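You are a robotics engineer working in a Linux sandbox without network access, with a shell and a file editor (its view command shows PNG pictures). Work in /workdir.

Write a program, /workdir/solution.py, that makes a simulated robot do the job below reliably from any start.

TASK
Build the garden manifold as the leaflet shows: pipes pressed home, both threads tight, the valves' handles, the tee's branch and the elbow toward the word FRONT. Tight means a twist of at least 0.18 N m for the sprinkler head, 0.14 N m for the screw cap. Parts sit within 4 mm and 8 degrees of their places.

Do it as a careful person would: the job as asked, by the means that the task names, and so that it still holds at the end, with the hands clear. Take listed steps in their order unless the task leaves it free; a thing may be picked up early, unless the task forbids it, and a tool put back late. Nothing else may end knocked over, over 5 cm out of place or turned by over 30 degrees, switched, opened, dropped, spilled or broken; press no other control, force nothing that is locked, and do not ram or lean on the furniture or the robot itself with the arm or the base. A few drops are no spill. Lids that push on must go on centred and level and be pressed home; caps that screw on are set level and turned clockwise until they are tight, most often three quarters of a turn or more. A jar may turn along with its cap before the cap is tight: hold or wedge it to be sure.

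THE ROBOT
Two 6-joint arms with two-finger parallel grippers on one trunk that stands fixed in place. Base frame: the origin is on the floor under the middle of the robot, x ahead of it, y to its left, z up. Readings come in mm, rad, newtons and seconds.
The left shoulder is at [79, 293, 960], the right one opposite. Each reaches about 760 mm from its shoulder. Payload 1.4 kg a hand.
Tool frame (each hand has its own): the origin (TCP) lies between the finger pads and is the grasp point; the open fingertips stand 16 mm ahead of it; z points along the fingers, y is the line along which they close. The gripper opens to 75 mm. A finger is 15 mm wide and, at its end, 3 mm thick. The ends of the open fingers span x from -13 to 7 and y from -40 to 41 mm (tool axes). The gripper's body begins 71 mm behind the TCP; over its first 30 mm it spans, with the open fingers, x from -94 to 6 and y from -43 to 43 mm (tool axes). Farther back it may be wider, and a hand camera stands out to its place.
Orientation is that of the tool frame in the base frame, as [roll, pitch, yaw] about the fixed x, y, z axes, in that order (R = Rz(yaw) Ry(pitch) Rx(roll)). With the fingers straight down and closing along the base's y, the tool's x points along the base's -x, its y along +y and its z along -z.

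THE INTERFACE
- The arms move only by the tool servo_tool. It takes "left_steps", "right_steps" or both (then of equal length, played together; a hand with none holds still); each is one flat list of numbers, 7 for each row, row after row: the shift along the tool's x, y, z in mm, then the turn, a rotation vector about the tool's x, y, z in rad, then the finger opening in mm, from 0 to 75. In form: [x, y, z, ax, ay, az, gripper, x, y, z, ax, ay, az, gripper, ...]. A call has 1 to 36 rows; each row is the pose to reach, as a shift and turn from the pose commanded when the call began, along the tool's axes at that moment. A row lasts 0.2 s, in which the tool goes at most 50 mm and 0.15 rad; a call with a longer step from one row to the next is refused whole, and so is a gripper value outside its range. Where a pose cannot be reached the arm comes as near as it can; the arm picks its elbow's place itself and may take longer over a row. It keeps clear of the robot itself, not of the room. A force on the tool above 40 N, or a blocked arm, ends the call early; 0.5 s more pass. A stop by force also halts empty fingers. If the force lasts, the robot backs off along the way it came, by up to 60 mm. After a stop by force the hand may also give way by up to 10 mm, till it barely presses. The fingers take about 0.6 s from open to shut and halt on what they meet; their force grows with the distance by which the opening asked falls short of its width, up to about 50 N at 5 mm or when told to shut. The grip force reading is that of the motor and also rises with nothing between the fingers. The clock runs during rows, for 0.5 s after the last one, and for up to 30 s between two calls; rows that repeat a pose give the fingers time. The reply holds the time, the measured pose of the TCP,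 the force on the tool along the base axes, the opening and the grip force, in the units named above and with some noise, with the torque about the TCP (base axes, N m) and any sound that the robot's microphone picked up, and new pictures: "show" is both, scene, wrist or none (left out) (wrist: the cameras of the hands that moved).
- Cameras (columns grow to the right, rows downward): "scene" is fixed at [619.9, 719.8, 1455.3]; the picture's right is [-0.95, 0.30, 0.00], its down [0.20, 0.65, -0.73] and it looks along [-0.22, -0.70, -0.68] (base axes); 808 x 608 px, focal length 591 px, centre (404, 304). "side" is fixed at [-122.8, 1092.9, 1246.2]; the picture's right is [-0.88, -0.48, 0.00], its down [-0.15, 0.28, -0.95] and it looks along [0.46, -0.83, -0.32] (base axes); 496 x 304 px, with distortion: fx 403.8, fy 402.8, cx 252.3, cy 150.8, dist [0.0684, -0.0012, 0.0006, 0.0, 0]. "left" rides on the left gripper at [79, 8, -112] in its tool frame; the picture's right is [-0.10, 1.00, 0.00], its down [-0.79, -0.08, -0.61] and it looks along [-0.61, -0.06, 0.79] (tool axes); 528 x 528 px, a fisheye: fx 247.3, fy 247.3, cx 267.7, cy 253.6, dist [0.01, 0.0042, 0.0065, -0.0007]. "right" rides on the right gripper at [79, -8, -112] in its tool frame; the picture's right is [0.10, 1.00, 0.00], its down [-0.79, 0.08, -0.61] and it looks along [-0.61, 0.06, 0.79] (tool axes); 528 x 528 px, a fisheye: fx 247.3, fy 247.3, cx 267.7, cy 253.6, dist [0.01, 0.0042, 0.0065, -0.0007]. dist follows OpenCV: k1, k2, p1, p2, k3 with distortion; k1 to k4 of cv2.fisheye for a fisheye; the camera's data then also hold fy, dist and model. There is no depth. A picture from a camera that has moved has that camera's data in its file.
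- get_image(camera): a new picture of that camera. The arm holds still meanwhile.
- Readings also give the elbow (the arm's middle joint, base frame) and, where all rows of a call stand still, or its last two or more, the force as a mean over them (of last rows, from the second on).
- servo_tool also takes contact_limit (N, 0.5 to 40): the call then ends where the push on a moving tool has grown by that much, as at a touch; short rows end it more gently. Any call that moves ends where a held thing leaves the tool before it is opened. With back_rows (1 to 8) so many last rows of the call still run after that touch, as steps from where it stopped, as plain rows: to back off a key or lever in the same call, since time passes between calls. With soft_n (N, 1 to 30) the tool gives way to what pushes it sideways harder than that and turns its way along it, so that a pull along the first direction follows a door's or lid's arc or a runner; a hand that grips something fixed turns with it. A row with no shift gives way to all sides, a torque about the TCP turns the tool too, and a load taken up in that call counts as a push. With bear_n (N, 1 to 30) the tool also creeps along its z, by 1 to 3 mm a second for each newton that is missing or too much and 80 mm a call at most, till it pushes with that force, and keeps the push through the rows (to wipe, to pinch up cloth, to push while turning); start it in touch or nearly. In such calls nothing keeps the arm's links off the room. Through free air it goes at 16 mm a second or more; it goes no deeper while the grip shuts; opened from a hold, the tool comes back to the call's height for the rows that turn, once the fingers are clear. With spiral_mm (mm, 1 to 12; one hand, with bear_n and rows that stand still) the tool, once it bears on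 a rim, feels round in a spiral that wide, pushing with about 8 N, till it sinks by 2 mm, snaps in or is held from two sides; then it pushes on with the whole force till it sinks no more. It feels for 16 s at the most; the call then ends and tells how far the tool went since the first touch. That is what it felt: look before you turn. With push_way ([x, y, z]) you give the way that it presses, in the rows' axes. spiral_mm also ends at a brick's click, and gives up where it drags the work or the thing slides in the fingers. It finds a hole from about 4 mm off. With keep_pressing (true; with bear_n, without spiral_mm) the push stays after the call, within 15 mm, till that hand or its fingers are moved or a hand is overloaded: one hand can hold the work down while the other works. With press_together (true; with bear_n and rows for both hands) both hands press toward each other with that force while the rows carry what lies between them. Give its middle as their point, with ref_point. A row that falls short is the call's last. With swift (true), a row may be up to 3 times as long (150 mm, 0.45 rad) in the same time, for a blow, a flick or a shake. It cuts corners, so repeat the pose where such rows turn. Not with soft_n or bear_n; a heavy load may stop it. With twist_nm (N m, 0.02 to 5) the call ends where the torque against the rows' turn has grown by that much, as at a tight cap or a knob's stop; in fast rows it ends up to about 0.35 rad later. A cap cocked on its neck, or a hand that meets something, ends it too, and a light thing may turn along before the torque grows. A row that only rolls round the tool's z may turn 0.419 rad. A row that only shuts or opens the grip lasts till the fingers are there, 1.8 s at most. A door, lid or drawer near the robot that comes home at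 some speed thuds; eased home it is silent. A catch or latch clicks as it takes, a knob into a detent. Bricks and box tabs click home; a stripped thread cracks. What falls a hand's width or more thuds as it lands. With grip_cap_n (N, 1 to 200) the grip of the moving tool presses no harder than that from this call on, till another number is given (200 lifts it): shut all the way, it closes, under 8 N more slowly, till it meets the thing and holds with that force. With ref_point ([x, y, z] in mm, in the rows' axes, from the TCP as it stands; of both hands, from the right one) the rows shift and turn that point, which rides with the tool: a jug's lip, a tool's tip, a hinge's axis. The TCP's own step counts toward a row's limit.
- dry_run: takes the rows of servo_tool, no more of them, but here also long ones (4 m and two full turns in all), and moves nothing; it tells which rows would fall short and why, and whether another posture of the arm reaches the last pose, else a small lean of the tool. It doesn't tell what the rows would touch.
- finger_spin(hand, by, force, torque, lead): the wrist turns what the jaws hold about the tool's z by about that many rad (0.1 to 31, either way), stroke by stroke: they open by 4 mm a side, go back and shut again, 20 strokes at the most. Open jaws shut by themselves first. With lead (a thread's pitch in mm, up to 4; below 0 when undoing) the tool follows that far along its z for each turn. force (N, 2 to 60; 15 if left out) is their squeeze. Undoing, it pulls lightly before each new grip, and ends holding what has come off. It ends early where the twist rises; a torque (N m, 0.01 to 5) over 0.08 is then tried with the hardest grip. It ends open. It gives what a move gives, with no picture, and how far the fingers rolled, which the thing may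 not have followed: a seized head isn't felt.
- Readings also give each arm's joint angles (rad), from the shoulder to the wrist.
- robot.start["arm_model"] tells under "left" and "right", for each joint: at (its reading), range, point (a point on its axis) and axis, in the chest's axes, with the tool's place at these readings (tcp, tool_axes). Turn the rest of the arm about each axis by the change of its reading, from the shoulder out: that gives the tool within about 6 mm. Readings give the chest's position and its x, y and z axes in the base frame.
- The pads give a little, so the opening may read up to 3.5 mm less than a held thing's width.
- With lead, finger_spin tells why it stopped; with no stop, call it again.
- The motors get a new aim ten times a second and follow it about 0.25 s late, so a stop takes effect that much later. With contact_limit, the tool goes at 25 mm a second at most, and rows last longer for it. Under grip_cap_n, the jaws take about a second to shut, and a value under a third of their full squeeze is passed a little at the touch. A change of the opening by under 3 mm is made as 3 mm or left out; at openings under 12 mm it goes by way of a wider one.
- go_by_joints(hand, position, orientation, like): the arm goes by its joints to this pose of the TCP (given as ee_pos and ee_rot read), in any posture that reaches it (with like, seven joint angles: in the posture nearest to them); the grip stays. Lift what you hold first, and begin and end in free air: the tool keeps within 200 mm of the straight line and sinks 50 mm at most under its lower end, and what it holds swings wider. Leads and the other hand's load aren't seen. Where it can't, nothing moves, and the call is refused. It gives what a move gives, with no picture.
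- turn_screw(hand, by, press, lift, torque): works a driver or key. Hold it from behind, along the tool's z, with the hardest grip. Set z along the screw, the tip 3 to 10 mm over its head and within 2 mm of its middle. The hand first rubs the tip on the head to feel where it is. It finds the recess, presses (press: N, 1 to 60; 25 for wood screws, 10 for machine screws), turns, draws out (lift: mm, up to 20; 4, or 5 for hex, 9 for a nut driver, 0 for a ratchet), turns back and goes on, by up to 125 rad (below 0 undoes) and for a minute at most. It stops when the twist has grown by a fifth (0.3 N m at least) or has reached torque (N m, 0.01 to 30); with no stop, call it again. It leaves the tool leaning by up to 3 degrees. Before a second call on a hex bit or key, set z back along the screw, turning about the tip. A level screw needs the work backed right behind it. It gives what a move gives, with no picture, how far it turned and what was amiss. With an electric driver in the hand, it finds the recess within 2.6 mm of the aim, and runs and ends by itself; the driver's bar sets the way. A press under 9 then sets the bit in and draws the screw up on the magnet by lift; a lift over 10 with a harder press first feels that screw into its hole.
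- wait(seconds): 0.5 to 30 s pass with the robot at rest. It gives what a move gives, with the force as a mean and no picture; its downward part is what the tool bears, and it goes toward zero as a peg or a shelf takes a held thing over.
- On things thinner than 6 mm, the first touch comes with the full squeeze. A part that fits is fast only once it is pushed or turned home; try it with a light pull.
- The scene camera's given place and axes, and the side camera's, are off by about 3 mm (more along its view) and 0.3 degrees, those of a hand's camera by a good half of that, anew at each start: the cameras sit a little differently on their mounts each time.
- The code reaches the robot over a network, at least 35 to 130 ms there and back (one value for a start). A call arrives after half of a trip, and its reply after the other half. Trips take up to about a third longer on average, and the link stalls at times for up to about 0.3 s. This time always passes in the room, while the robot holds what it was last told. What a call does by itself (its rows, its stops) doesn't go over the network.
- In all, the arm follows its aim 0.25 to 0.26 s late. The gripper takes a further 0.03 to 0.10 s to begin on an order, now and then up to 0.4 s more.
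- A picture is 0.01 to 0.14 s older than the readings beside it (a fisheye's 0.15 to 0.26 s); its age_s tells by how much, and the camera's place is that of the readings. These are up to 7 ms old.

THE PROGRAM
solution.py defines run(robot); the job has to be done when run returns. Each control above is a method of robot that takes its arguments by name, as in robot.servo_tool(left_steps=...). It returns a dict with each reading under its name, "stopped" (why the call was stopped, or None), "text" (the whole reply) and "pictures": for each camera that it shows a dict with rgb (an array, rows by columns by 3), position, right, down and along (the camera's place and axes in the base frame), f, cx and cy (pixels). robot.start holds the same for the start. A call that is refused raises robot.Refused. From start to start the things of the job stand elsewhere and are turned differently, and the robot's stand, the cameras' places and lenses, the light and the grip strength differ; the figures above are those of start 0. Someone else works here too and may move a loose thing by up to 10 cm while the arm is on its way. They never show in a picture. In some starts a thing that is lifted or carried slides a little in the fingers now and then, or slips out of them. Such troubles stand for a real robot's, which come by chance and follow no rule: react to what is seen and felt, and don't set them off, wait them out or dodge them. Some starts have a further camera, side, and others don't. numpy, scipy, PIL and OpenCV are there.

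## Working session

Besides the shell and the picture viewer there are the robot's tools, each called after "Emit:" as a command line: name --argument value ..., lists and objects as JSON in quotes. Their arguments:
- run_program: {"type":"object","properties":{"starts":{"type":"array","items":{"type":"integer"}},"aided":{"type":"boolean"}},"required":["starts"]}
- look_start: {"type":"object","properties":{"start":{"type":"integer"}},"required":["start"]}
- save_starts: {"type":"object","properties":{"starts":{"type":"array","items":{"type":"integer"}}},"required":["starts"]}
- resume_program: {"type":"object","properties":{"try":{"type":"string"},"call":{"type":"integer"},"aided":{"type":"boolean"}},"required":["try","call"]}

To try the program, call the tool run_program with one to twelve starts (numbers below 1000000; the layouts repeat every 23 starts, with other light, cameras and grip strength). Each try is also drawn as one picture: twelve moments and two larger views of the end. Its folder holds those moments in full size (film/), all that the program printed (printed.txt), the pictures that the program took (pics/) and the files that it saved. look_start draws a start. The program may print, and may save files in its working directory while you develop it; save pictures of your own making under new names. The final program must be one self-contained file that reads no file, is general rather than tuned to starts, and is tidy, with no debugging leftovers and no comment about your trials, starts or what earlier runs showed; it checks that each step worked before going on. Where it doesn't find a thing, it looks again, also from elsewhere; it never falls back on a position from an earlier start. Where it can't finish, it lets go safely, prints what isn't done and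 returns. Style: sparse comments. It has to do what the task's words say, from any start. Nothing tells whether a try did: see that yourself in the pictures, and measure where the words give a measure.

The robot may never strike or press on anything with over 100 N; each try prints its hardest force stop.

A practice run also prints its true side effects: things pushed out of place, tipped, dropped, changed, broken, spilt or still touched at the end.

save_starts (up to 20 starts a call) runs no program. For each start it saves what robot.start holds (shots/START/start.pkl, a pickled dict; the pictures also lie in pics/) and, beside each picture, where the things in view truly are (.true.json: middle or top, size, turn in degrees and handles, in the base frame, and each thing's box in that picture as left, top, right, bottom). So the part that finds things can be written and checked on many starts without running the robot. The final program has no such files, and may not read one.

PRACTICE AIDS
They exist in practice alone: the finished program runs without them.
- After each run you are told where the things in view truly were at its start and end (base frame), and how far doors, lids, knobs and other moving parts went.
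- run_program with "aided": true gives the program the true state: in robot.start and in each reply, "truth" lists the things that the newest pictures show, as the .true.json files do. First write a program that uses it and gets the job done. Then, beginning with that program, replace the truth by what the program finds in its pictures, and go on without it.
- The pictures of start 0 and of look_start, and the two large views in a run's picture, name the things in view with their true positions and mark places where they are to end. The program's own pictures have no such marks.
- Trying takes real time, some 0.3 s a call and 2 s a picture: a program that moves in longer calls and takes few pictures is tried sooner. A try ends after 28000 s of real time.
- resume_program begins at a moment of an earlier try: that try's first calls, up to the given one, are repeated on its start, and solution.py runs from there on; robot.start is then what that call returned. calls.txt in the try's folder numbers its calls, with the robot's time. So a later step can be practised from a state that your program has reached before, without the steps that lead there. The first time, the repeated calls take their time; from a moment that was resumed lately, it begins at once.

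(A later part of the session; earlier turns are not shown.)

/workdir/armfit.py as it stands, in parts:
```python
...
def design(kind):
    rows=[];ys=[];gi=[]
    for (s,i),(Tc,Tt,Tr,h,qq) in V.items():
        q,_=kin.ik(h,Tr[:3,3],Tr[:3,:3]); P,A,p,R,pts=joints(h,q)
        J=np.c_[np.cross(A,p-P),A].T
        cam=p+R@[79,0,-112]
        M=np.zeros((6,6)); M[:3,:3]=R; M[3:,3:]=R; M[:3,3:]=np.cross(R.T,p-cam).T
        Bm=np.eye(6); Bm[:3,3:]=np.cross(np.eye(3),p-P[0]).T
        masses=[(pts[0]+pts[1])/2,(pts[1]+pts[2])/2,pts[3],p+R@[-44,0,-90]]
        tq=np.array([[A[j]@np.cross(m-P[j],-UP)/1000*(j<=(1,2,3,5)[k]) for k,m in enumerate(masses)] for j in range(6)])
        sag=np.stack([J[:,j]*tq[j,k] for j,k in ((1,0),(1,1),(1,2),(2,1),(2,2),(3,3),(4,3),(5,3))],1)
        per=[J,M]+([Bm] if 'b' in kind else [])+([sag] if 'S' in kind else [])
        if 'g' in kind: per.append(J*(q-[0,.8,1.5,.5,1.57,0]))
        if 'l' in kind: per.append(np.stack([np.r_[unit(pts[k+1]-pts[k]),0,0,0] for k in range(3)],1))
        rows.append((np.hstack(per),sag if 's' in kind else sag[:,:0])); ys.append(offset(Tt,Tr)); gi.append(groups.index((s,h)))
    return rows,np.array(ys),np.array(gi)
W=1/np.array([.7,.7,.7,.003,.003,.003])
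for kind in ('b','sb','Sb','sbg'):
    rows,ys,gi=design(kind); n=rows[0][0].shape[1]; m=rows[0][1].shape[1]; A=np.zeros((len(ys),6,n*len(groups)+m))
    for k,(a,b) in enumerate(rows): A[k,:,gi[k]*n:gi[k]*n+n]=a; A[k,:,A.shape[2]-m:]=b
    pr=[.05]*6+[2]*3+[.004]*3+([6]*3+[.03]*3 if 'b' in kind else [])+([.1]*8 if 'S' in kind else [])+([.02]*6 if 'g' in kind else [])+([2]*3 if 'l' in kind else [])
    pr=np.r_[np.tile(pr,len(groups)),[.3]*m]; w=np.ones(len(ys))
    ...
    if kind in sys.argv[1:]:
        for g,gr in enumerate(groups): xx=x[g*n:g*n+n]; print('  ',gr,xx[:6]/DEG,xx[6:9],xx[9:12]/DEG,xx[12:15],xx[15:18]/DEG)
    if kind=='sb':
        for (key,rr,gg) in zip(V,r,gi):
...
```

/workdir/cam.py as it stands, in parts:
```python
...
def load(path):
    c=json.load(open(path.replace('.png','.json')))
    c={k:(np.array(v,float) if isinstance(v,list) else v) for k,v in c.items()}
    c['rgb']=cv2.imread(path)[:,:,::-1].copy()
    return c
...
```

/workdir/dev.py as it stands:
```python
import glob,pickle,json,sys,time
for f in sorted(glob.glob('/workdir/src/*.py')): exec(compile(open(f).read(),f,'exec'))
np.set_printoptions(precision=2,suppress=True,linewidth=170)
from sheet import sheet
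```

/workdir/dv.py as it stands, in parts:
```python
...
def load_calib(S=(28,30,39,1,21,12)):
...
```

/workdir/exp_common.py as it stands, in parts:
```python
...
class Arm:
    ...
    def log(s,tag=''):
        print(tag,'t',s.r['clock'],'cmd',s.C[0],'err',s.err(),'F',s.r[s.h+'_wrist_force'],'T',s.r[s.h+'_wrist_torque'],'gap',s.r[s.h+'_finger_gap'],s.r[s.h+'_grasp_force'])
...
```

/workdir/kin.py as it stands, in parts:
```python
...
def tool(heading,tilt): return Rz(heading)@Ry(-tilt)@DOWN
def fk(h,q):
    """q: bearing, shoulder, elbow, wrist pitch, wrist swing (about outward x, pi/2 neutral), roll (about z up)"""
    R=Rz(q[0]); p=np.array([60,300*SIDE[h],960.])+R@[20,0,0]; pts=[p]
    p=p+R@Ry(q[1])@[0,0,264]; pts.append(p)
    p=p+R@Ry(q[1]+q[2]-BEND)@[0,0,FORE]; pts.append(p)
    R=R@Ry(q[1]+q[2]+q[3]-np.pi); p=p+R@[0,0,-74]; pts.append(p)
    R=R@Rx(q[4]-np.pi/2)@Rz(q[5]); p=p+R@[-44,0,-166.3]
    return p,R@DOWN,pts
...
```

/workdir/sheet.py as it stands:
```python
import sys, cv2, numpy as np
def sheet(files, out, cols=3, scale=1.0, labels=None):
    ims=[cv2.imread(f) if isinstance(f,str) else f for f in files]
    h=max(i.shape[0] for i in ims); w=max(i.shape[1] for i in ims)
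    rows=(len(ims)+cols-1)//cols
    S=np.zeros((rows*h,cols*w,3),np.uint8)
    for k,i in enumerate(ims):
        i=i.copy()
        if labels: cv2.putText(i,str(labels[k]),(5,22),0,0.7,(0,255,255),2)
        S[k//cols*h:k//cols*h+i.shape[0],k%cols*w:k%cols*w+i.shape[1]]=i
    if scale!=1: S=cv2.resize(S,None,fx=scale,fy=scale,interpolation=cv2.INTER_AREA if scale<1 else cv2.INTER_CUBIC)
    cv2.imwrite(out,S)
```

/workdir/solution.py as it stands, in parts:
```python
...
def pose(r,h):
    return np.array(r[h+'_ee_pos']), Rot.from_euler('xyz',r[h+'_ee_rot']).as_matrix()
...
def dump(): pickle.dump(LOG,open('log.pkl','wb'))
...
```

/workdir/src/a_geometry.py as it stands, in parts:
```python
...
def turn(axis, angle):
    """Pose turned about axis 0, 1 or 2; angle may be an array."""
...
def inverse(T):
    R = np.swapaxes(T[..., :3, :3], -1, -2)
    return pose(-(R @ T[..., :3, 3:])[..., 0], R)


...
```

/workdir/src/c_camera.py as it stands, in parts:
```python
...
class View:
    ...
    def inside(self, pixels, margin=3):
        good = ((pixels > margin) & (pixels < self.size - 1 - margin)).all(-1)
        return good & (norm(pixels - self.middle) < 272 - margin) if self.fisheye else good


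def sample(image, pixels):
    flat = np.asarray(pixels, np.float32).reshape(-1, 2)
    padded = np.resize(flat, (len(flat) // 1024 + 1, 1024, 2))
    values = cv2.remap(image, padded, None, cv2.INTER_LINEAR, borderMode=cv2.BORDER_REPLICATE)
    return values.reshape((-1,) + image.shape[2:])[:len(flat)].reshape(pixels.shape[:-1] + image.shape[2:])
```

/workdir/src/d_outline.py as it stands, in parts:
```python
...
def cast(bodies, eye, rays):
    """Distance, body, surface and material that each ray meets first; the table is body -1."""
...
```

```bash
cd /workdir; cat > src/e_kinematics.py <<'E'


# ---------------------------------------------------------------- the arms' geometry

SIDES = {'left': 1.0, 'right': -1.0}
JOINT_LOW = np.array([-2.5, -1.536, 0.30, -1.536, -1.536, -2.059])
JOINT_HIGH = np.array([2.5, 2.059, 3.054, 1.536, 1.536, 2.059])
UPPER_ARM, FOREARM, FOREARM_BEND = 264.0, np.hypot(245, 60), np.arctan2(60, 245)
JOINT_AXES = (2, 1, 1, 1, 0, 2)
FINGERS_DOWN = turn(1, np.pi)
WRIST_TO_TOOL = pose([-44, 0, -166.3]) @ FINGERS_DOWN


def shoulder(hand):
    return np.array([60.0, 300 * SIDES[hand], 960.0])


def links(hand, q):
    """Frames of the six joints and of the tool."""
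    q = np.asarray(q, float) + [0, 0, 0, -np.pi, 0, 0]
    steps = (shoulder(hand), (20, 0, 0), (0, 0, UPPER_ARM), (-60, 0, 245), (0, 0, -74), (0, 0, 0))
    frames = [np.eye(4)]
    for k in range(6):
        frames.append(frames[-1] @ pose(steps[k]) @ turn(JOINT_AXES[k], q[..., k]))
    return frames[1:] + [frames[-1] @ WRIST_TO_TOOL]


def solve_joints(hand, T):
    """Joint angles for tool poses, and how far each pose is inside the arm's limits (rad)."""
    wrist = T @ inverse(WRIST_TO_TOOL)
    x, y, z = np.moveaxis(wrist[..., :3, 3] - shoulder(hand), -1, 0)
    bearing = np.arctan2(y, x)
    M = turn(2, -bearing) @ wrist
    pitch = np.arctan2(M[..., 0, 2], M[..., 2, 2])
    r, z = np.hypot(x, y) - 20 + 74 * np.sin(pitch), z + 74 * np.cos(pitch)
    cos = (r * r + z * z - UPPER_ARM ** 2 - FOREARM ** 2) / (2 * UPPER_ARM * FOREARM)
    bend = np.arccos(np.clip(cos, -1, 1))
    lean = np.arctan2(r, z) - np.arctan2(FOREARM * np.sin(bend), UPPER_ARM + FOREARM * np.cos(bend))
    q = np.stack([bearing, lean, bend + FOREARM_BEND, pitch + np.pi - lean - bend - FOREARM_BEND,
                  np.arcsin(np.clip(-M[..., 1, 2], -1, 1)), np.arctan2(M[..., 1, 0], M[..., 1, 1])], -1)
    margin = np.minimum(q - JOINT_LOW, JOINT_HIGH - q).min(-1)
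    return q, np.minimum(margin, np.where(cos < 1, bend - 0.2, 0.8 - cos))


def jacobian(hand, q):
    """Shift of the TCP and turn of the tool for each joint's turn."""
    frames = links(hand, q)
    axes = np.array([frame[:3, k] for frame, k in zip(frames, JOINT_AXES)])
    return np.c_[np.cross(axes, frames[6][:3, 3] - np.array(frames)[:6, :3, 3]), axes].T


def leaning(heading, tilt):
    """Tool pointing down, its fingers raised by tilt toward the heading."""
    return turn(2, heading) @ turn(1, -np.asarray(tilt)) @ FINGERS_DOWN
E
cat > mk.sh <<'E'
#!/bin/bash
# mk.sh experiment.py : solution.py = src + experiment
cat src/*.py > solution.py; for f in "$@"; do echo >> solution.py; echo >> solution.py; cat $f >> solution.py; done
python -c "import ast;ast.parse(open('solution.py').read())"
E
chmod +x mk.sh
cat > x_fric.py <<'E'
import pickle
def run(robot):
    LOG=[]
    def rd(r,h): return pose(r[h+'_ee_pos'],Rotation.from_euler('xyz',r[h+'_ee_rot']).as_matrix())
    C={h:rd(robot.start,h) for h in SIDES}
    def send(Q,tag,**kw):
        args={}
        for h in SIDES:
            T=links(h,np.array(Q[h]))[6]; rel=inverse(C[h])@T
            args[h+'_steps']=[float(x) for x in np.c_[rel[:,:3,3],Rotation.from_matrix(rel[:,:3,:3]).as_rotvec(),np.full(len(T),75)].ravel()]; C[h]=T[-1]
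        r=robot.servo_tool(**args,**kw)
        if r['stopped'] or 'reach' in r['text']: print(r['text'][:300])
        LOG.append((tag,r['clock'],{h:(Q[h][-1],solve_joints(h,rd(r,h))[0],r[h+'_joint angles'],r[h+'_wrist_force']) for h in SIDES}))
    for x,z,tilt,hd in ((480,960,30,-20),(400,900,10,0),(560,980,50,-35)):
        q1={h:solve_joints(h,pose([x,s*170,z])@leaning(s*hd*DEG,tilt*DEG))[0] for h,s in SIDES.items()}
        q0={h:solve_joints(h,C[h])[0] for h in SIDES}
        send({h:np.linspace(q0[h],q1[h],21)[1:] for h in SIDES},'go')
        for k in range(4): send({h:[q1[h]] for h in SIDES},'hold')
        for d in list(range(1,7))+list(range(5,-7,-1))+list(range(-5,7)): send({h:[q1[h]+d*.3*DEG] for h in SIDES},'step')
        for k in range(4): send({h:[q1[h]+1.8*DEG] for h in SIDES},'hold')
        rng=np.random.default_rng(x)
        for k in range(16):
            d=rng.uniform(-2,2,6)*DEG; q0={h:solve_joints(h,C[h])[0] for h in SIDES}
            send({h:np.linspace(q0[h],q1[h]+d,3 if k<8 else 7)[1:] for h in SIDES},'rand')
    pickle.dump(LOG,open('log.pkl','wb'))
E
./mk.sh x_fric.py; python - <<'E'
from dev import *
import kin
q=np.array([.2,.5,1.4,.6,.3,-.5]); T=links('left',q)[6]; p,R,_=kin.fk('left',q+[0,0,0,0,np.pi/2,0]); print(T[:3,3]-p,np.abs(T[:3,:3]-R).max(),solve_joints('left',T))
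E
```

```text
[ 0. -0.  0.] 2.7755575615628914e-16 (array([ 0.2,  0.5,  1.4,  0.6,  0.3, -0.5]), np.float64(0.9359999999999999))
```

Emit:
run_program --starts '[28,30,1]' --aided true

```text
start 28: the program ran to its end; ended at 166 s after 165 calls; force stops 0; side effects: none; picture: runs/007_start28/film.png
truly, at the start (base frame, mm): manifold header middle [410.0, -53.0, 767.0], turned 110.0 degrees; threaded adaptor middle [419.0, -328.0, 752.0], turned -90.0 degrees; rubber washer middle [327.0, -356.0, 738.0], turned -90.0 degrees; blue-handled stop valve middle [521.0, -343.0, 768.0], turned -67.0 degrees; red-handled stop valve middle [502.0, -411.0, 768.0], turned -90.0 degrees; banded tee middle [498.0, -466.0, 768.0], turned -90.0 degrees; hose tail middle [419.0, -383.0, 756.0], turned -90.0 degrees; spout elbow middle [404.0, -438.0, 756.0], turned -90.0 degrees; stop end middle [360.0, -513.0, 744.0], turned -134.0 degrees; long pipe middle [529.0, 327.0, 786.0], turned -81.0 degrees; short pipe middle [466.0, 316.0, 769.0], turned -81.0 degrees; short pipe middle [458.0, 224.0, 740.0], turned 80.0 degrees; long pipe middle [507.0, 258.0, 786.0], turned -81.0 degrees; sprinkler head middle [327.0, -411.0, 751.0], turned -90.0 degrees; screw cap middle [437.0, -526.0, 737.0], turned -29.0 degrees; stub pipe middle [342.0, 296.0, 760.0], turned -81.0 degrees
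truly, at the end (base frame, mm): manifold header middle [410.0, -53.0, 767.0], turned 110.0 degrees; threaded adaptor middle [419.0, -328.0, 752.0], turned -90.0 degrees; rubber washer middle [327.0, -356.0, 738.0], turned -90.0 degrees; blue-handled stop valve middle [521.0, -343.0, 768.0], turned -67.0 degrees; red-handled stop valve middle [502.0, -411.0, 768.0], turned -90.0 degrees; banded tee middle [498.0, -466.0, 768.0], turned -90.0 degrees; hose tail middle [419.0, -383.0, 756.0], turned -90.0 degrees; spout elbow middle [404.0, -438.0, 756.0], turned -90.0 degrees; stop end middle [360.0, -513.0, 744.0], turned -134.0 degrees; long pipe middle [529.0, 327.0, 786.0], turned -81.0 degrees; short pipe middle [466.0, 316.0, 769.0], turned -81.0 degrees; short pipe middle [458.0, 224.0, 740.0], turned 80.0 degrees; long pipe middle [507.0, 258.0, 786.0], turned -81.0 degrees; sprinkler head middle [327.0, -411.0, 751.0], turned -90.0 degrees; screw cap middle [437.0, -526.0, 737.0], turned -29.0 degrees; stub pipe middle [342.0, 296.0, 760.0], turned -81.0 degrees

start 30: the program ran to its end; ended at 169 s after 165 calls; force stops 0; side effects: none; picture: runs/007_start30/film.png
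truly, at the start (base frame, mm): manifold header middle [441.0, 121.0, 767.0], turned -90.0 degrees; threaded adaptor middle [314.0, -100.0, 743.0], turned -88.0 degrees; rubber washer middle [327.0, -206.0, 738.0], turned -90.0 degrees; blue-handled stop valve middle [502.0, -206.0, 768.0], turned -90.0 degrees; red-handled stop valve middle [502.0, -261.0, 768.0], turned -90.0 degrees; banded tee middle [498.0, -316.0, 768.0], turned -90.0 degrees; hose tail middle [419.0, -233.0, 756.0], turned -90.0 degrees; spout elbow middle [404.0, -288.0, 756.0], turned -90.0 degrees; stop end middle [495.0, -386.0, 733.0], turned -176.0 degrees; long pipe middle [521.0, 471.0, 786.0], turned -91.0 degrees; short pipe middle [458.0, 473.0, 769.0], turned -91.0 degrees; short pipe middle [423.0, 410.0, 769.0], turned -91.0 degrees; long pipe middle [486.0, 408.0, 786.0], turned -91.0 degrees; sprinkler head middle [327.0, -261.0, 751.0], turned -90.0 degrees; screw cap middle [328.0, -332.0, 738.0], turned -45.0 degrees; stub pipe middle [336.0, 440.0, 740.0], turned -53.0 degrees
truly, at the end (base frame, mm): manifold header middle [441.0, 121.0, 767.0], turned -90.0 degrees; threaded adaptor middle [314.0, -100.0, 743.0], turned -88.0 degrees; rubber washer middle [327.0, -206.0, 738.0], turned -90.0 degrees; blue-handled stop valve middle [502.0, -206.0, 768.0], turned -90.0 degrees; red-handled stop valve middle [502.0, -261.0, 768.0], turned -90.0 degrees; banded tee middle [498.0, -316.0, 768.0], turned -90.0 degrees; hose tail middle [419.0, -233.0, 756.0], turned -90.0 degrees; spout elbow middle [404.0, -288.0, 756.0], turned -90.0 degrees; stop end middle [495.0, -386.0, 733.0], turned -176.0 degrees; long pipe middle [521.0, 471.0, 786.0], turned -91.0 degrees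; short pipe middle [458.0, 473.0, 769.0], turned -91.0 degrees; short pipe middle [423.0, 410.0, 769.0], turned -91.0 degrees; long pipe middle [486.0, 408.0, 786.0], turned -91.0 degrees; sprinkler head middle [327.0, -261.0, 751.0], turned -90.0 degrees; screw cap middle [328.0, -332.0, 738.0], turned -45.0 degrees; stub pipe middle [336.0, 440.0, 740.0], turned -53.0 degrees

start 1: the program ran to its end; ended at 173 s after 165 calls; force stops 0; side effects: none; picture: runs/007_start1/film.png
truly, at the start (base frame, mm): manifold header middle [497.0, 64.0, 767.0], turned -96.0 degrees; threaded adaptor middle [377.0, -206.0, 752.0], turned -116.0 degrees; rubber washer middle [377.0, -256.0, 738.0], turned -90.0 degrees; blue-handled stop valve middle [552.0, -256.0, 768.0], turned -90.0 degrees; red-handled stop valve middle [552.0, -311.0, 768.0], turned -90.0 degrees; banded tee middle [548.0, -366.0, 768.0], turned -90.0 degrees; hose tail middle [469.0, -283.0, 756.0], turned -90.0 degrees; spout elbow middle [454.0, -338.0, 756.0], turned -90.0 degrees; stop end middle [534.0, -418.0, 744.0], turned 80.0 degrees; long pipe middle [559.0, 412.0, 786.0], turned -90.0 degrees; short pipe middle [481.0, 397.0, 740.0], turned 45.0 degrees; short pipe middle [463.0, 348.0, 769.0], turned -90.0 degrees; long pipe middle [526.0, 348.0, 786.0], turned -90.0 degrees; sprinkler head middle [375.0, -335.0, 744.0], turned -155.0 degrees; screw cap middle [379.0, -390.0, 738.0], turned -27.0 degrees; stub pipe middle [370.0, 412.0, 760.0], turned -90.0 degrees
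truly, at the end (base frame, mm): manifold header middle [497.0, 64.0, 767.0], turned -96.0 degrees; threaded adaptor middle [377.0, -206.0, 752.0], turned -116.0 degrees; rubber washer middle [377.0, -256.0, 738.0], turned -90.0 degrees; blue-handled stop valve middle [552.0, -256.0, 768.0], turned -90.0 degrees; red-handled stop valve middle [552.0, -311.0, 768.0], turned -90.0 degrees; banded tee middle [548.0, -366.0, 768.0], turned -90.0 degrees; hose tail middle [469.0, -283.0, 756.0], turned -90.0 degrees; spout elbow middle [454.0, -338.0, 756.0], turned -90.0 degrees; stop end middle [534.0, -418.0, 744.0], turned 80.0 degrees; long pipe middle [559.0, 412.0, 786.0], turned -90.0 degrees; short pipe middle [481.0, 397.0, 740.0], turned 45.0 degrees; short pipe middle [463.0, 348.0, 769.0], turned -90.0 degrees; long pipe middle [526.0, 348.0, 786.0], turned -90.0 degrees; sprinkler head middle [375.0, -335.0, 744.0], turned -155.0 degrees; screw cap middle [379.0, -390.0, 738.0], turned -27.0 degrees; stub pipe middle [370.0, 412.0, 760.0], turned -90.0 degrees
```

```bash
cd /workdir; cat > t1.py <<'E'
from dev import *
np.set_printoptions(precision=2,suppress=True,linewidth=170,formatter={'float':lambda x:'%5.2f'%x})
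L=pickle.load(open('runs/007_start28/log.pkl','rb'))
q0=L[0][2]['left'][0]
for k,(tag,t,d) in enumerate(L[:55]):
    c,q,_,F=d['left']; print(tag[0],(c-q0)/DEG if tag!='step' else '%.1f'%((c-q0)[0]/DEG),(q-c)/DEG) if k<5 or k>34 or k%2 else 0
for s in (28,30,1):
  L=pickle.load(open(f'runs/007_start{s}/log.pkl','rb'))
  for h in SIDES:
    for b in range(3):
        E=np.array([(d[h][1]-d[h][0])/DEG for _,_,d in L[55*b:55*b+55]])
        up,dn=E[31:35].mean(0),E[19:23].mean(0); print(s,h[0],b,'band',(dn-up)/2,'mid',(dn+up)/2)
E
python t1.py
```

```text
g [ 0.00  0.00  0.00  0.00  0.00  0.00] [-0.19  0.26 -0.04  0.95  0.33  0.31]
h [ 0.00  0.00  0.00  0.00  0.00  0.00] [-0.18  0.16  0.11  0.78  0.33  0.31]
h [ 0.00  0.00  0.00  0.00  0.00  0.00] [-0.17  0.15  0.12  0.78  0.32  0.30]
h [ 0.00  0.00  0.00  0.00  0.00  0.00] [-0.17  0.15  0.12  0.78  0.32  0.30]
h [ 0.00  0.00  0.00  0.00  0.00  0.00] [-0.17  0.15  0.12  0.78  0.32  0.30]
s 0.3 [-0.20 -0.08  0.04  0.13  0.08 -0.09]
s 0.9 [-0.10 -0.55 -0.23 -0.01 -0.42 -0.27]
s 1.5 [-0.27 -0.76 -0.27 -0.26 -0.35 -0.25]
s 1.5 [-0.07 -0.46 -0.09 -0.01  0.12  0.08]
s 0.9 [ 0.33  0.16  0.40  0.52  0.17  0.39]
s 0.3 [ 0.37  0.68  0.84  0.06  0.36  0.28]
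s -0.3 [ 0.28  0.59  0.93  0.29  0.13  0.27]
s -0.9 [ 0.22  0.69  0.91  0.35  0.46  0.40]
s -1.5 [ 0.25  0.62  0.64  0.54  0.16  0.28]
s -1.5 [ 0.04  0.40  0.36  0.31  0.07  0.16]
s -0.9 [-0.02 -0.26  0.26 -0.35 -0.19 -0.33]
s -0.3 [-0.14 -0.65 -0.14 -0.61 -0.05 -0.26]
s 0.3 [-0.13 -0.79 -0.18 -0.52 -0.43 -0.60]
s 0.9 [ 0.03 -0.51 -0.39 -0.64 -0.44 -0.36]
s 1.5 [-0.22 -0.76 -0.24 -0.52 -0.44 -0.19]
h [ 1.80  1.80  1.80  1.80  1.80  1.80] [-0.16 -0.87 -0.39 -0.71 -0.34 -0.52]
h [ 1.80  1.80  1.80  1.80  1.80  1.80] [-0.14 -0.77 -0.53 -0.55 -0.34 -0.53]
h [ 1.80  1.80  1.80  1.80  1.80  1.80] [-0.14 -0.77 -0.51 -0.58 -0.34 -0.53]
h [ 1.80  1.80  1.80  1.80  1.80  1.80] [-0.15 -0.79 -0.48 -0.58 -0.34 -0.53]
r [ 0.97  0.48 -0.35  1.91  0.93 -0.61] [ 0.42  0.54 -0.08  0.18  0.12  0.05]
r [-0.08  1.84  1.69  1.90 -0.75  0.18] [ 0.58 -0.77 -0.21  0.09  0.18 -0.56]
r [-0.61  0.44 -0.18 -1.99 -0.94  0.86] [ 0.38  0.47  0.45  0.64  0.17 -0.24]
r [ 0.69  1.86  0.10  0.86 -1.26  1.60] [-0.11 -0.82  0.10 -0.55  0.40 -0.67]
r [ 1.83  1.86  0.29  0.89  0.27  0.47] [ 0.20 -0.69 -0.09 -0.44 -0.63 -0.01]
r [ 1.76 -1.87 -0.20  1.96 -0.44 -1.21] [ 0.26  0.62  0.72 -1.00 -0.05 -0.03]
r [-0.76  1.55  0.14  1.24 -0.00 -0.46] [ 0.25 -0.62  0.29 -0.20 -0.26 -0.39]
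r [ 0.28 -1.99 -0.16  1.63 -1.35  0.50] [-0.38  0.95  0.52 -0.43  0.66  0.01]
r [ 0.64 -1.64  1.26  1.80 -1.56  1.91] [-0.24  0.28 -0.44 -0.24  0.45 -0.46]
r [-1.22  0.96  0.98  1.59  1.71 -0.57] [ 0.46 -0.92  0.23  0.11 -0.53  0.23]
r [ 1.91 -1.17 -1.13 -0.07  0.54  1.75] [-0.21  0.99  0.01  0.75  0.21 -0.26]
r [-0.49 -0.21  0.22 -0.89 -1.49 -0.01] [ 0.52 -0.27 -0.39  0.35  0.46  0.38]
r [ 1.02 -1.93  1.54 -0.47  1.69  0.11] [-0.03  0.83 -0.76 -0.15 -0.56 -0.18]
r [-1.30  0.28 -0.51  0.81 -1.06  1.37] [ 0.27 -0.86  0.85 -0.52  0.44 -0.20]
r [ 1.49 -1.72  0.67 -1.96 -0.60 -1.25] [-0.06  0.44 -0.10  0.50  0.01  0.03]
r [-0.85  0.43 -1.59  1.00 -1.73 -1.12] [ 0.35 -0.45  0.45 -0.34  0.32 -0.19]
28 l 0 band [ 0.18  0.69  0.56  0.56  0.35  0.38] mid [ 0.03 -0.04  0.22 -0.08 -0.03  0.00]
28 l 1 band [ 0.15  0.66  0.41  0.47  0.38  0.40] mid [ 0.11 -0.07  0.39 -0.29  0.04 -0.05]
28 l 2 band [ 0.32  0.70  0.63  0.46  0.28  0.33] mid [ 0.12  0.25 -0.11  0.17 -0.03 -0.12]
28 r 0 band [ 0.28  0.53  0.58  0.22  0.33  0.29] mid [ 0.05  0.20 -0.02  0.08 -0.06 -0.10]
28 r 1 band [ 0.32  0.70  0.37  0.37  0.39  0.33] mid [-0.13 -0.07  0.23 -0.02  0.04  0.09]
28 r 2 band [ 0.30  0.80  0.28  0.49  0.34  0.24] mid [-0.01 -0.03  0.63 -0.30 -0.17 -0.01]
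30 l 0 band [ 0.27  0.78  0.43  0.42  0.37  0.21] mid [ 0.04 -0.01  0.08  0.16 -0.02 -0.02]
30 l 1 band [ 0.29  0.81  0.39  0.33  0.30  0.34] mid [-0.03  0.25 -0.09 -0.02  0.20 -0.04]
30 l 2 band [ 0.20  0.73  0.48  0.39  0.37  0.31] mid [-0.04  0.37 -0.13  0.04  0.08  0.02]
30 r 0 band [ 0.22  0.73  0.11  0.64  0.35  0.35] mid [ 0.02  0.01  0.01  0.06 -0.08 -0.04]
30 r 1 band [ 0.23  0.72  0.39  0.38  0.49  0.40] mid [-0.03  0.05  0.25 -0.16 -0.08 -0.00]
30 r 2 band [ 0.19  0.59  0.57  0.42  0.50  0.42] mid [-0.07  0.05  0.36 -0.24 -0.07  0.03]
1 l 0 band [ 0.24  0.66  0.34  0.46  0.43  0.43] mid [ 0.13  0.15  0.03 -0.02 -0.00 -0.07]
1 l 1 band [ 0.34  0.67  0.46  0.43  0.41  0.44] mid [ 0.20  0.30 -0.01 -0.07 -0.03 -0.12]
1 l 2 band [ 0.28  0.85  0.36  0.44  0.46  0.35] mid [ 0.15  0.26  0.04  0.06  0.09 -0.17]
1 r 0 band [ 0.06  0.63  0.53  0.46  0.52  0.41] mid [-0.07 -0.03  0.34 -0.20  0.09 -0.03]
1 r 1 band [ 0.18  0.62  0.47  0.35  0.32  0.42] mid [-0.03  0.09  0.30 -0.27  0.02  0.03]
1 r 2 band [ 0.12  0.74  0.39  0.48  0.44  0.38] mid [-0.10 -0.05  0.70 -0.44  0.06  0.01]
```

```bash
cd /workdir; cat > t1.py <<'E'
from dev import *
np.set_printoptions(precision=2,suppress=True,linewidth=170,formatter={'float':lambda x:'%5.2f'%x})
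A=[]
for s in (28,30,1):
  L=pickle.load(open(f'runs/007_start{s}/log.pkl','rb'))
  for h in SIDES:
    for b in range(3):
        E=np.array([(d[h][1]-d[h][0]) for _,_,d in L[55*b:55*b+55]]); J=jacobian(h,L[55*b][2][h][0])
        for seg in (E[29:35],E[17:23]):
            A.append((seg-seg.mean(0))@J.T*np.r_[1,1,1,[1/DEG]*3])
A=np.array(A); print(A.std((0,1))*np.sqrt(6/5)); print(np.corrcoef(A.reshape(-1,6).T))
print('lag',[(A[:,1:,k]*A[:,:-1,k]).mean()/(A[...,k]**2).mean() for k in range(6)])
A=A.reshape(3,2,3,2,6,6); print(A[0,0,0,0]); print(A[1,0,0,0])
L=pickle.load(open(f'runs/007_start30/log.pkl','rb'))
for tag,t,d in L[23:39]: c,q,a,F=d['left']; print(t,(q-L[0][2]['left'][0])/DEG,a)
E
python t1.py; head -c 1500 runs/007_start30/calls.txt
```

```text
[ 0.62  0.55  0.91  0.12  0.19  0.11]
[[ 1.00 -0.04  0.59  0.18 -0.68 -0.13]
 [-0.04  1.00 -0.02  0.07  0.05  0.14]
 [ 0.59 -0.02  1.00  0.07 -0.82 -0.18]
 [ 0.18  0.07  0.07  1.00 -0.14 -0.02]
 [-0.68  0.05 -0.82 -0.14  1.00  0.17]
 [-0.13  0.14 -0.18 -0.02  0.17  1.00]]
lag [np.float64(-0.02158694690870612), np.float64(0.12911959620369967), np.float64(-0.0659901144714837), np.float64(-0.2866213789031541), np.float64(-0.09212251892056787), np.float64(-0.28624650969438437)]
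[[-0.72  0.33 -0.27  0.09  0.10 -0.19]
 [-0.66  0.20 -1.39  0.08  0.23  0.13]
 [ 0.88  0.86 -0.95 -0.05  0.10  0.16]
 [ 0.32 -0.46  0.96  0.02 -0.22 -0.06]
 [-0.80 -0.75 -0.16 -0.13  0.15  0.06]
 [ 0.98 -0.17  1.82 -0.02 -0.37 -0.10]]
[[ 0.23  1.73 -0.98  0.05  0.24  0.05]
 [ 0.28 -0.51  0.09  0.16 -0.04 -0.00]
 [ 0.10 -0.42  0.02 -0.00  0.02 -0.19]
 [ 0.29 -0.04  0.20 -0.03 -0.08 -0.04]
 [-0.57 -0.33  0.61 -0.10 -0.10  0.19]
 [-0.32 -0.43  0.06 -0.08 -0.04 -0.00]]
22.7 [-1.47 -1.14 -1.24 -1.51 -1.53 -1.59] [0.321, 0.312, 0.0, 1.532, 0.705, 1.518, -0.075]
23.5 [-1.22 -1.11 -1.19 -1.42 -1.61 -1.48] [0.316, 0.312, 0.0, 1.536, 0.705, 1.517, -0.072]
24.2 [-1.08 -1.09 -0.63 -1.39 -1.19 -1.19] [0.312, 0.312, 0.0, 1.546, 0.705, 1.522, -0.068]
25.0 [-0.76 -1.18 -0.44 -1.33 -1.01 -0.94] [0.309, 0.312, 0.0, 1.546, 0.709, 1.527, -0.063]
25.8 [-0.52 -0.98 -0.48 -0.99 -0.75 -0.87] [0.304, 0.314, 0.0, 1.548, 0.712, 1.532, -0.061]
26.5 [-0.17 -0.74 -0.06 -0.82 -0.34 -0.23] [0.298, 0.321, 0.0, 1.552, 0.719, 1.538, -0.052]
27.3 [ 0.36 -0.25 -0.19  0.26 -0.18 -0.14] [0.288, 0.328, 0.0, 1.553, 0.735, 1.539, -0.051]
28.1 [ 0.28 -0.02  0.03  0.46  0.44  0.36] [0.29, 0.332, 0.0, 1.557, 0.737, 1.552, -0.04]
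28.8 [ 0.68  0.25  0.38  0.76  0.45  0.50] [0.283, 0.335, 0.0, 1.564, 0.742, 1.55, -0.038]
29.6 [ 1.02  0.47  0.78  0.93  0.81  0.89] [0.278, 0.339, 0.0, 1.571, 0.745, 1.559, -0.031]
30.4 [ 1.24  0.56  1.29  1.19  1.21  1.49] [0.274, 0.344, 0.0, 1.578, 0.752, 1.566, -0.021]
31.4 [ 1.56  0.99  1.52  1.50  1.40  1.61] [0.267, 0.349, 0.0, 1.583, 0.756, 1.567, -0.019]
32.2 [ 1.58  0.99  1.56  1.45  1.40  1.60] [0.267, 0.349, 0.0, 1.583, 0.756, 1.567, -0.019]
32.9 [ 1.55  1.04  1.50  1.52  1.49  1.67] [0.267, 0.349, 0.0, 1.583, 0.756, 1.567, -0.019]
33.7 [ 1.55  1.04  1.50  1.52  1.49  1.67] [0.267, 0.349, 0.0, 1.583, 0.756, 1.567, -0.019]
34.5 [ 1.56  1.02  1.56  1.49  1.49  1.66] [0.267, 0.351, 0.0, 1.583, 0.756, 1.567, -0.019]
1 4.7 s servo_tool
2 5.5 s servo_tool
3 6.2 s servo_tool
4 7.0 s servo_tool
5 7.8 s servo_tool
6 8.5 s servo_tool
7 9.3 s servo_tool
8 10.2 s servo_tool
9 11.0 s servo_tool
10 11.8 s servo_tool
11 12.5 s servo_tool
12 13.3 s servo_tool
13 14.1 s servo_tool
14 14.8 s servo_tool
15 15.6 s servo_tool
16 16.4 s servo_tool
17 17.1 s servo_tool
18 18.0 s servo_tool
19 18.8 s servo_tool
20 19.5 s servo_tool
21 20.3 s servo_tool
22 21.1 s servo_tool
23 21.8 s servo_tool
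24 22.7 s servo_tool
25 23.5 s servo_tool
26 24.2 s servo_tool
27 25.0 s servo_tool
28 25.8 s servo_tool
29 26.5 s servo_tool
30 27.3 s servo_tool
31 28.1 s servo_tool
32 28.8 s servo_tool
33 29.6 s servo_tool
34 30.4 s servo_tool
35 31.4 s servo_tool
36 32.2 s servo_tool
37 32.9 s servo_tool
38 33.7 s servo_tool
39 34.5 s servo_tool
40 35.5 s servo_tool
41 36.6 s servo_tool
42 37.6 s servo_tool
43 38.6 s servo_tool
44 39.6 s servo_tool
45 40.6 s servo_tool
46 41.5 s servo_tool
47 42.5 s servo_tool
48 44.3 s servo_tool
49 46.0 s servo_tool
50 47.8 s servo_tool
51 49.6 s servo_tool
52 51.3 s servo_tool
53 53.1 s servo_tool
54 54.9 s servo_tool
55 56.6 s servo_tool
56 61.2 s servo_tool
57 62.0 s servo_tool
58 62.7 s servo_tool
59 63.5 s servo_tool
60 64.2 s servo_tool
61 65.0 s servo_tool
62 65.8 s servo_tool
63 66.5 s servo_tool
64 67.3 s servo_tool
65 68.1 s servo_tool
66 68.8 s servo_tool
67 69.6 s servo_tool
68 70.4 s servo_tool
69 71.2 s servo_tool
70 72.0 s servo_tool
71 72.8 s servo_tool
72 73.5 s servo_tool
73 7
```

```bash
cd /workdir; python - <<'E'
s=open('armfit.py').read()
s=s.replace("    rows=[];ys=[];gi=[]\n","    rows=[];ys=[];gi=[];last={}\n")
s=s.replace("        per=[J,M]","        lq,ld=last.get((s,h),(q,np.zeros(6))); dr=np.clip(ld+(q-lq)/(.2*DEG),-1,1); last[s,h]=(q,dr)\n        if 'k' in kind: sag=np.c_[sag,J*dr*.1]\n        if 'c' in kind: sag=np.c_[sag,J[:,1]*0+np.r_[0,0,100,0,0,0]*0]\n        per=[J,M]")
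s=s.replace("        if 'g' in kind:","        if 'K' in kind: per.append(J*dr)\n        if 'g' in kind:")
s=s.replace("+([.02]*6 if 'g'","+([.003]*6 if 'K' in kind else [])+([.02]*6 if 'g'")
s=s.replace("for kind in ('b','sb','Sb','sbg'):","for kind in ('sb','sbk','sbK','sbkg'):").replace("if kind=='sb':","if 0:")
s=s.replace("xx[12:15],xx[15:18]/DEG","xx[18:]/DEG")
open('armfit.py','w').write(s)
E
python armfit.py sbK
```

```text
sb med [0.45 1.05 0.35 0.07 0.1  0.16] rms [1.12 0.99 0.76 0.13 0.31 0.28] shared [10.53 -3.3  -0.74 -5.77  6.2   0.68 -0.64  0.  ]
sbk med [0.26 0.29 0.31 0.06 0.09 0.07] rms [1.05 0.55 0.72 0.12 0.3  0.27] shared [ 3.05 -0.87  0.19 -1.69  2.47  1.82  2.33  0.   -1.56 -0.34 -0.15 -0.06 -0.59 -0.29]
sbK med [0.27 0.3  0.29 0.06 0.09 0.07] rms [1.05 0.53 0.73 0.12 0.3  0.27] shared [ 2.94 -0.81  0.17 -1.94  2.66  1.77  2.4   0.  ]
   (1, 'left') [ 0.27  1.59  0.07 -0.54 -1.34 -1.65] [-1.81  0.64  1.11] [-0.05 -0.09 -0.01] [-0.16 -0.05 -0.03  0.   -0.06 -0.03]
   (1, 'right') [-0.27  0.32 -0.17 -2.75  0.62 -0.68] [-0.18 -0.93  0.94] [-0.08  0.02  0.03] [-0.14 -0.04 -0.03 -0.   -0.05 -0.01]
   (12, 'left') [ 0.45 -0.19  0.05 -3.99 -0.8  -6.04] [ 0.4  -0.46 -1.64] [-0.2   0.02  0.05] [-0.11 -0.01 -0.03 -0.   -0.04 -0.03]
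   (12, 'right') [-0.13  1.49 -0.03 -1.73  0.81  2.67] [ 3.3  -0.71 -0.03] [-0.14 -0.12  0.  ] [-0.15 -0.03 -0.02 -0.   -0.03 -0.02]
   (21, 'left') [ 0.31  0.63 -0.52  0.67 -1.2   1.77] [0.15 0.58 0.05] [ 0.17 -0.01 -0.03] [-0.14 -0.04 -0.02 -0.02 -0.05 -0.05]
   (21, 'right') [-0.32  0.56 -0.74  0.25  1.91 -1.18] [ 0.96 -1.16  0.27] [-0.12 -0.07  0.04] [-0.17 -0.03 -0.    0.01 -0.05 -0.01]
   (28, 'left') [-0.21  0.84 -0.44 -2.72  0.83 -0.81] [-1.99 -0.11  1.14] [ 0.03 -0.03  0.01] [-0.17 -0.02 -0.01 -0.03 -0.08 -0.06]
   (28, 'right') [-0.48  0.5  -0.2   2.36  2.21 -0.05] [-0.41  0.12 -0.42] [-0.09  0.05 -0.  ] [-0.17 -0.03  0.04  0.06 -0.05 -0.  ]
   (30, 'left') [ 0.51  0.1  -0.35  2.34 -2.99  0.54] [-3.85 -0.53  3.17] [-0.32  0.11  0.01] [-0.17 -0.01 -0.   -0.   -0.08 -0.06]
   (30, 'right') [-0.15  0.26 -0.04  3.27  0.87 -0.86] [ 3.26  1.3  -2.64] [ 0.05 -0.05 -0.03] [-0.15 -0.06 -0.03 -0.02 -0.06 -0.04]
   (39, 'left') [-0.11  1.08 -0.35  3.09  1.44  1.42] [ 1.05 -0.83 -0.16] [-0.05 -0.07  0.01] [-0.16 -0.05 -0.01  0.01 -0.07 -0.03]
   (39, 'right') [ 0.1   0.89 -0.1  -2.   -0.63  1.06] [ 0.27 -0.32  1.31] [-0.09 -0.01  0.  ] [-0.14 -0.02 -0.01 -0.02 -0.04 -0.02]
sbkg med [0.28 0.32 0.32 0.06 0.1  0.07] rms [0.95 0.56 0.66 0.13 0.26 0.26] shared [ 3.06 -0.95 -0.82 -6.1   3.59  2.74  3.61  0.   -1.55 -0.32 -0.13 -0.07 -0.58 -0.34]
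```

```bash
cd /workdir; cat > t1.py <<'E'
from dv import *
views,BS=load_calib()
out=[]
g=np.stack(np.meshgrid(np.arange(2,526,2),np.arange(2,330,2)),-1).astype(float)
for v in views:
    rays=v.rays(g.reshape(-1,2)); d,ow,su,m=cast(v.B+[v.G],v.eye,rays)
    P=v.eye+rays*np.minimum(d,1e4)[:,None]; w=[b for b in v.B if b.name=='rubber washer'][0].T[:3,3]
    tab=(ow==-1)&(P[:,0]>w[0]-40)&(P[:,0]<w[0]+215)&(P[:,1]>w[1]-200)&(P[:,1]<w[1]+680)
    m[tab]=TABLE; m[(d>420)]=UNKNOWN
    for k,b in enumerate(v.B):
        if not b.ok: 
            to=b.centre-v.eye; m[rays@to>np.sqrt(to@to-(b.shape.radius+3)**2)]=UNKNOWN
        if b.name=='rubber washer': m[(ow==k)&(m==HOLE)]=UNKNOWN
    m=m.reshape(g.shape[:2]).astype(np.uint8); good=(cv2.erode(m,np.ones((3,3)))==cv2.dilate(m,np.ones((3,3))))&v.inside(g)&(m!=UNKNOWN)
    im=cv2.GaussianBlur(v.rgb,(0,0),.8)
    out.append((v.s,v.h,v.i,sample(im,g[good]),m[good]))
pickle.dump(out,open('colours.pkl','wb'))
for s in BS:
  for h in SIDES:
    o=[x for x in out if x[0]==s and x[1]==h]; C=np.concatenate([x[3] for x in o]); M=np.concatenate([x[4] for x in o])
    tb=np.array([np.percentile(x[3][x[4]==TABLE],75,axis=0) for x in o if (x[4]==TABLE).sum()>100])
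    print(s,h[0],'table75',np.median(tb,0).round(),tb[:,1].std().round(),[np.median(C[M==k],0).astype(int).tolist() for k in (WOOD,PLANK,GREY,BLACK,WHITE)])
E
python t1.py
cat > t2.py <<'E'
from dev import *
ims=[]
for s in range(0,40):
    im=cv2.imread(f'shots/{s}/pics/000_right.png') if os.path.exists(f'shots/{s}/pics/000_right.png') else None
    if im is None: print(glob.glob(f'shots/{s}/pics/*')); break
    ims.append(im[:300])
sheet(ims,'v/a.png',6,.58,labels=list(range(40)))
E
sed -i '1s/$/,os/' dev.py; python t2.py
```

```text
28 l table75 [204. 194. 164.] 6.0 [[129, 95, 63], [89, 67, 50], [67, 68, 64], [39, 32, 21], [104, 96, 78]]
28 r table75 [203. 185. 153.] 8.0 [[125, 89, 57], [80, 57, 40], [62, 59, 55], [25, 20, 13], [166, 155, 135]]
30 l table75 [224. 218. 198.] 11.0 [[136, 103, 72], [91, 72, 59], [76, 79, 77], [66, 58, 45], [112, 106, 89]]
30 r table75 [212. 199. 173.] 13.0 [[139, 101, 67], [80, 59, 45], [65, 64, 62], [26, 20, 13], [153, 143, 120]]
39 l table75 [236. 223. 197.] 12.0 [[157, 113, 72], [100, 74, 58], [86, 85, 80], [53, 43, 29], [126, 112, 90]]
39 r table75 [204. 195. 171.] 11.0 [[145, 110, 68], [81, 60, 45], [63, 63, 60], [25, 19, 11], [160, 154, 136]]
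1 l table75 [226. 185. 153.] 15.0 [[124, 81, 54], [87, 57, 42], [84, 72, 67], [55, 38, 27], [122, 97, 79]]
1 r table75 [231. 224. 203.] 11.0 [[158, 120, 82], [93, 71, 56], [76, 79, 81], [29, 24, 18], [178, 173, 160]]
21 l table75 [200. 198. 184.] 8.0 [[119, 92, 69], [76, 62, 53], [63, 66, 67], [44, 39, 32], [94, 90, 81]]
21 r table75 [212. 202. 183.] 8.0 [[131, 97, 69], [80, 61, 49], [61, 61, 62], [23, 17, 12], [160, 151, 141]]
12 l table75 [187. 183. 162.] 9.0 [[101, 83, 62], [70, 57, 47], [62, 65, 65], [44, 39, 31], [90, 89, 80]]
12 r table75 [164. 173. 159.] 7.0 [[92, 80, 60], [62, 53, 44], [47, 55, 58], [15, 14, 10], [107, 116, 109]]
```

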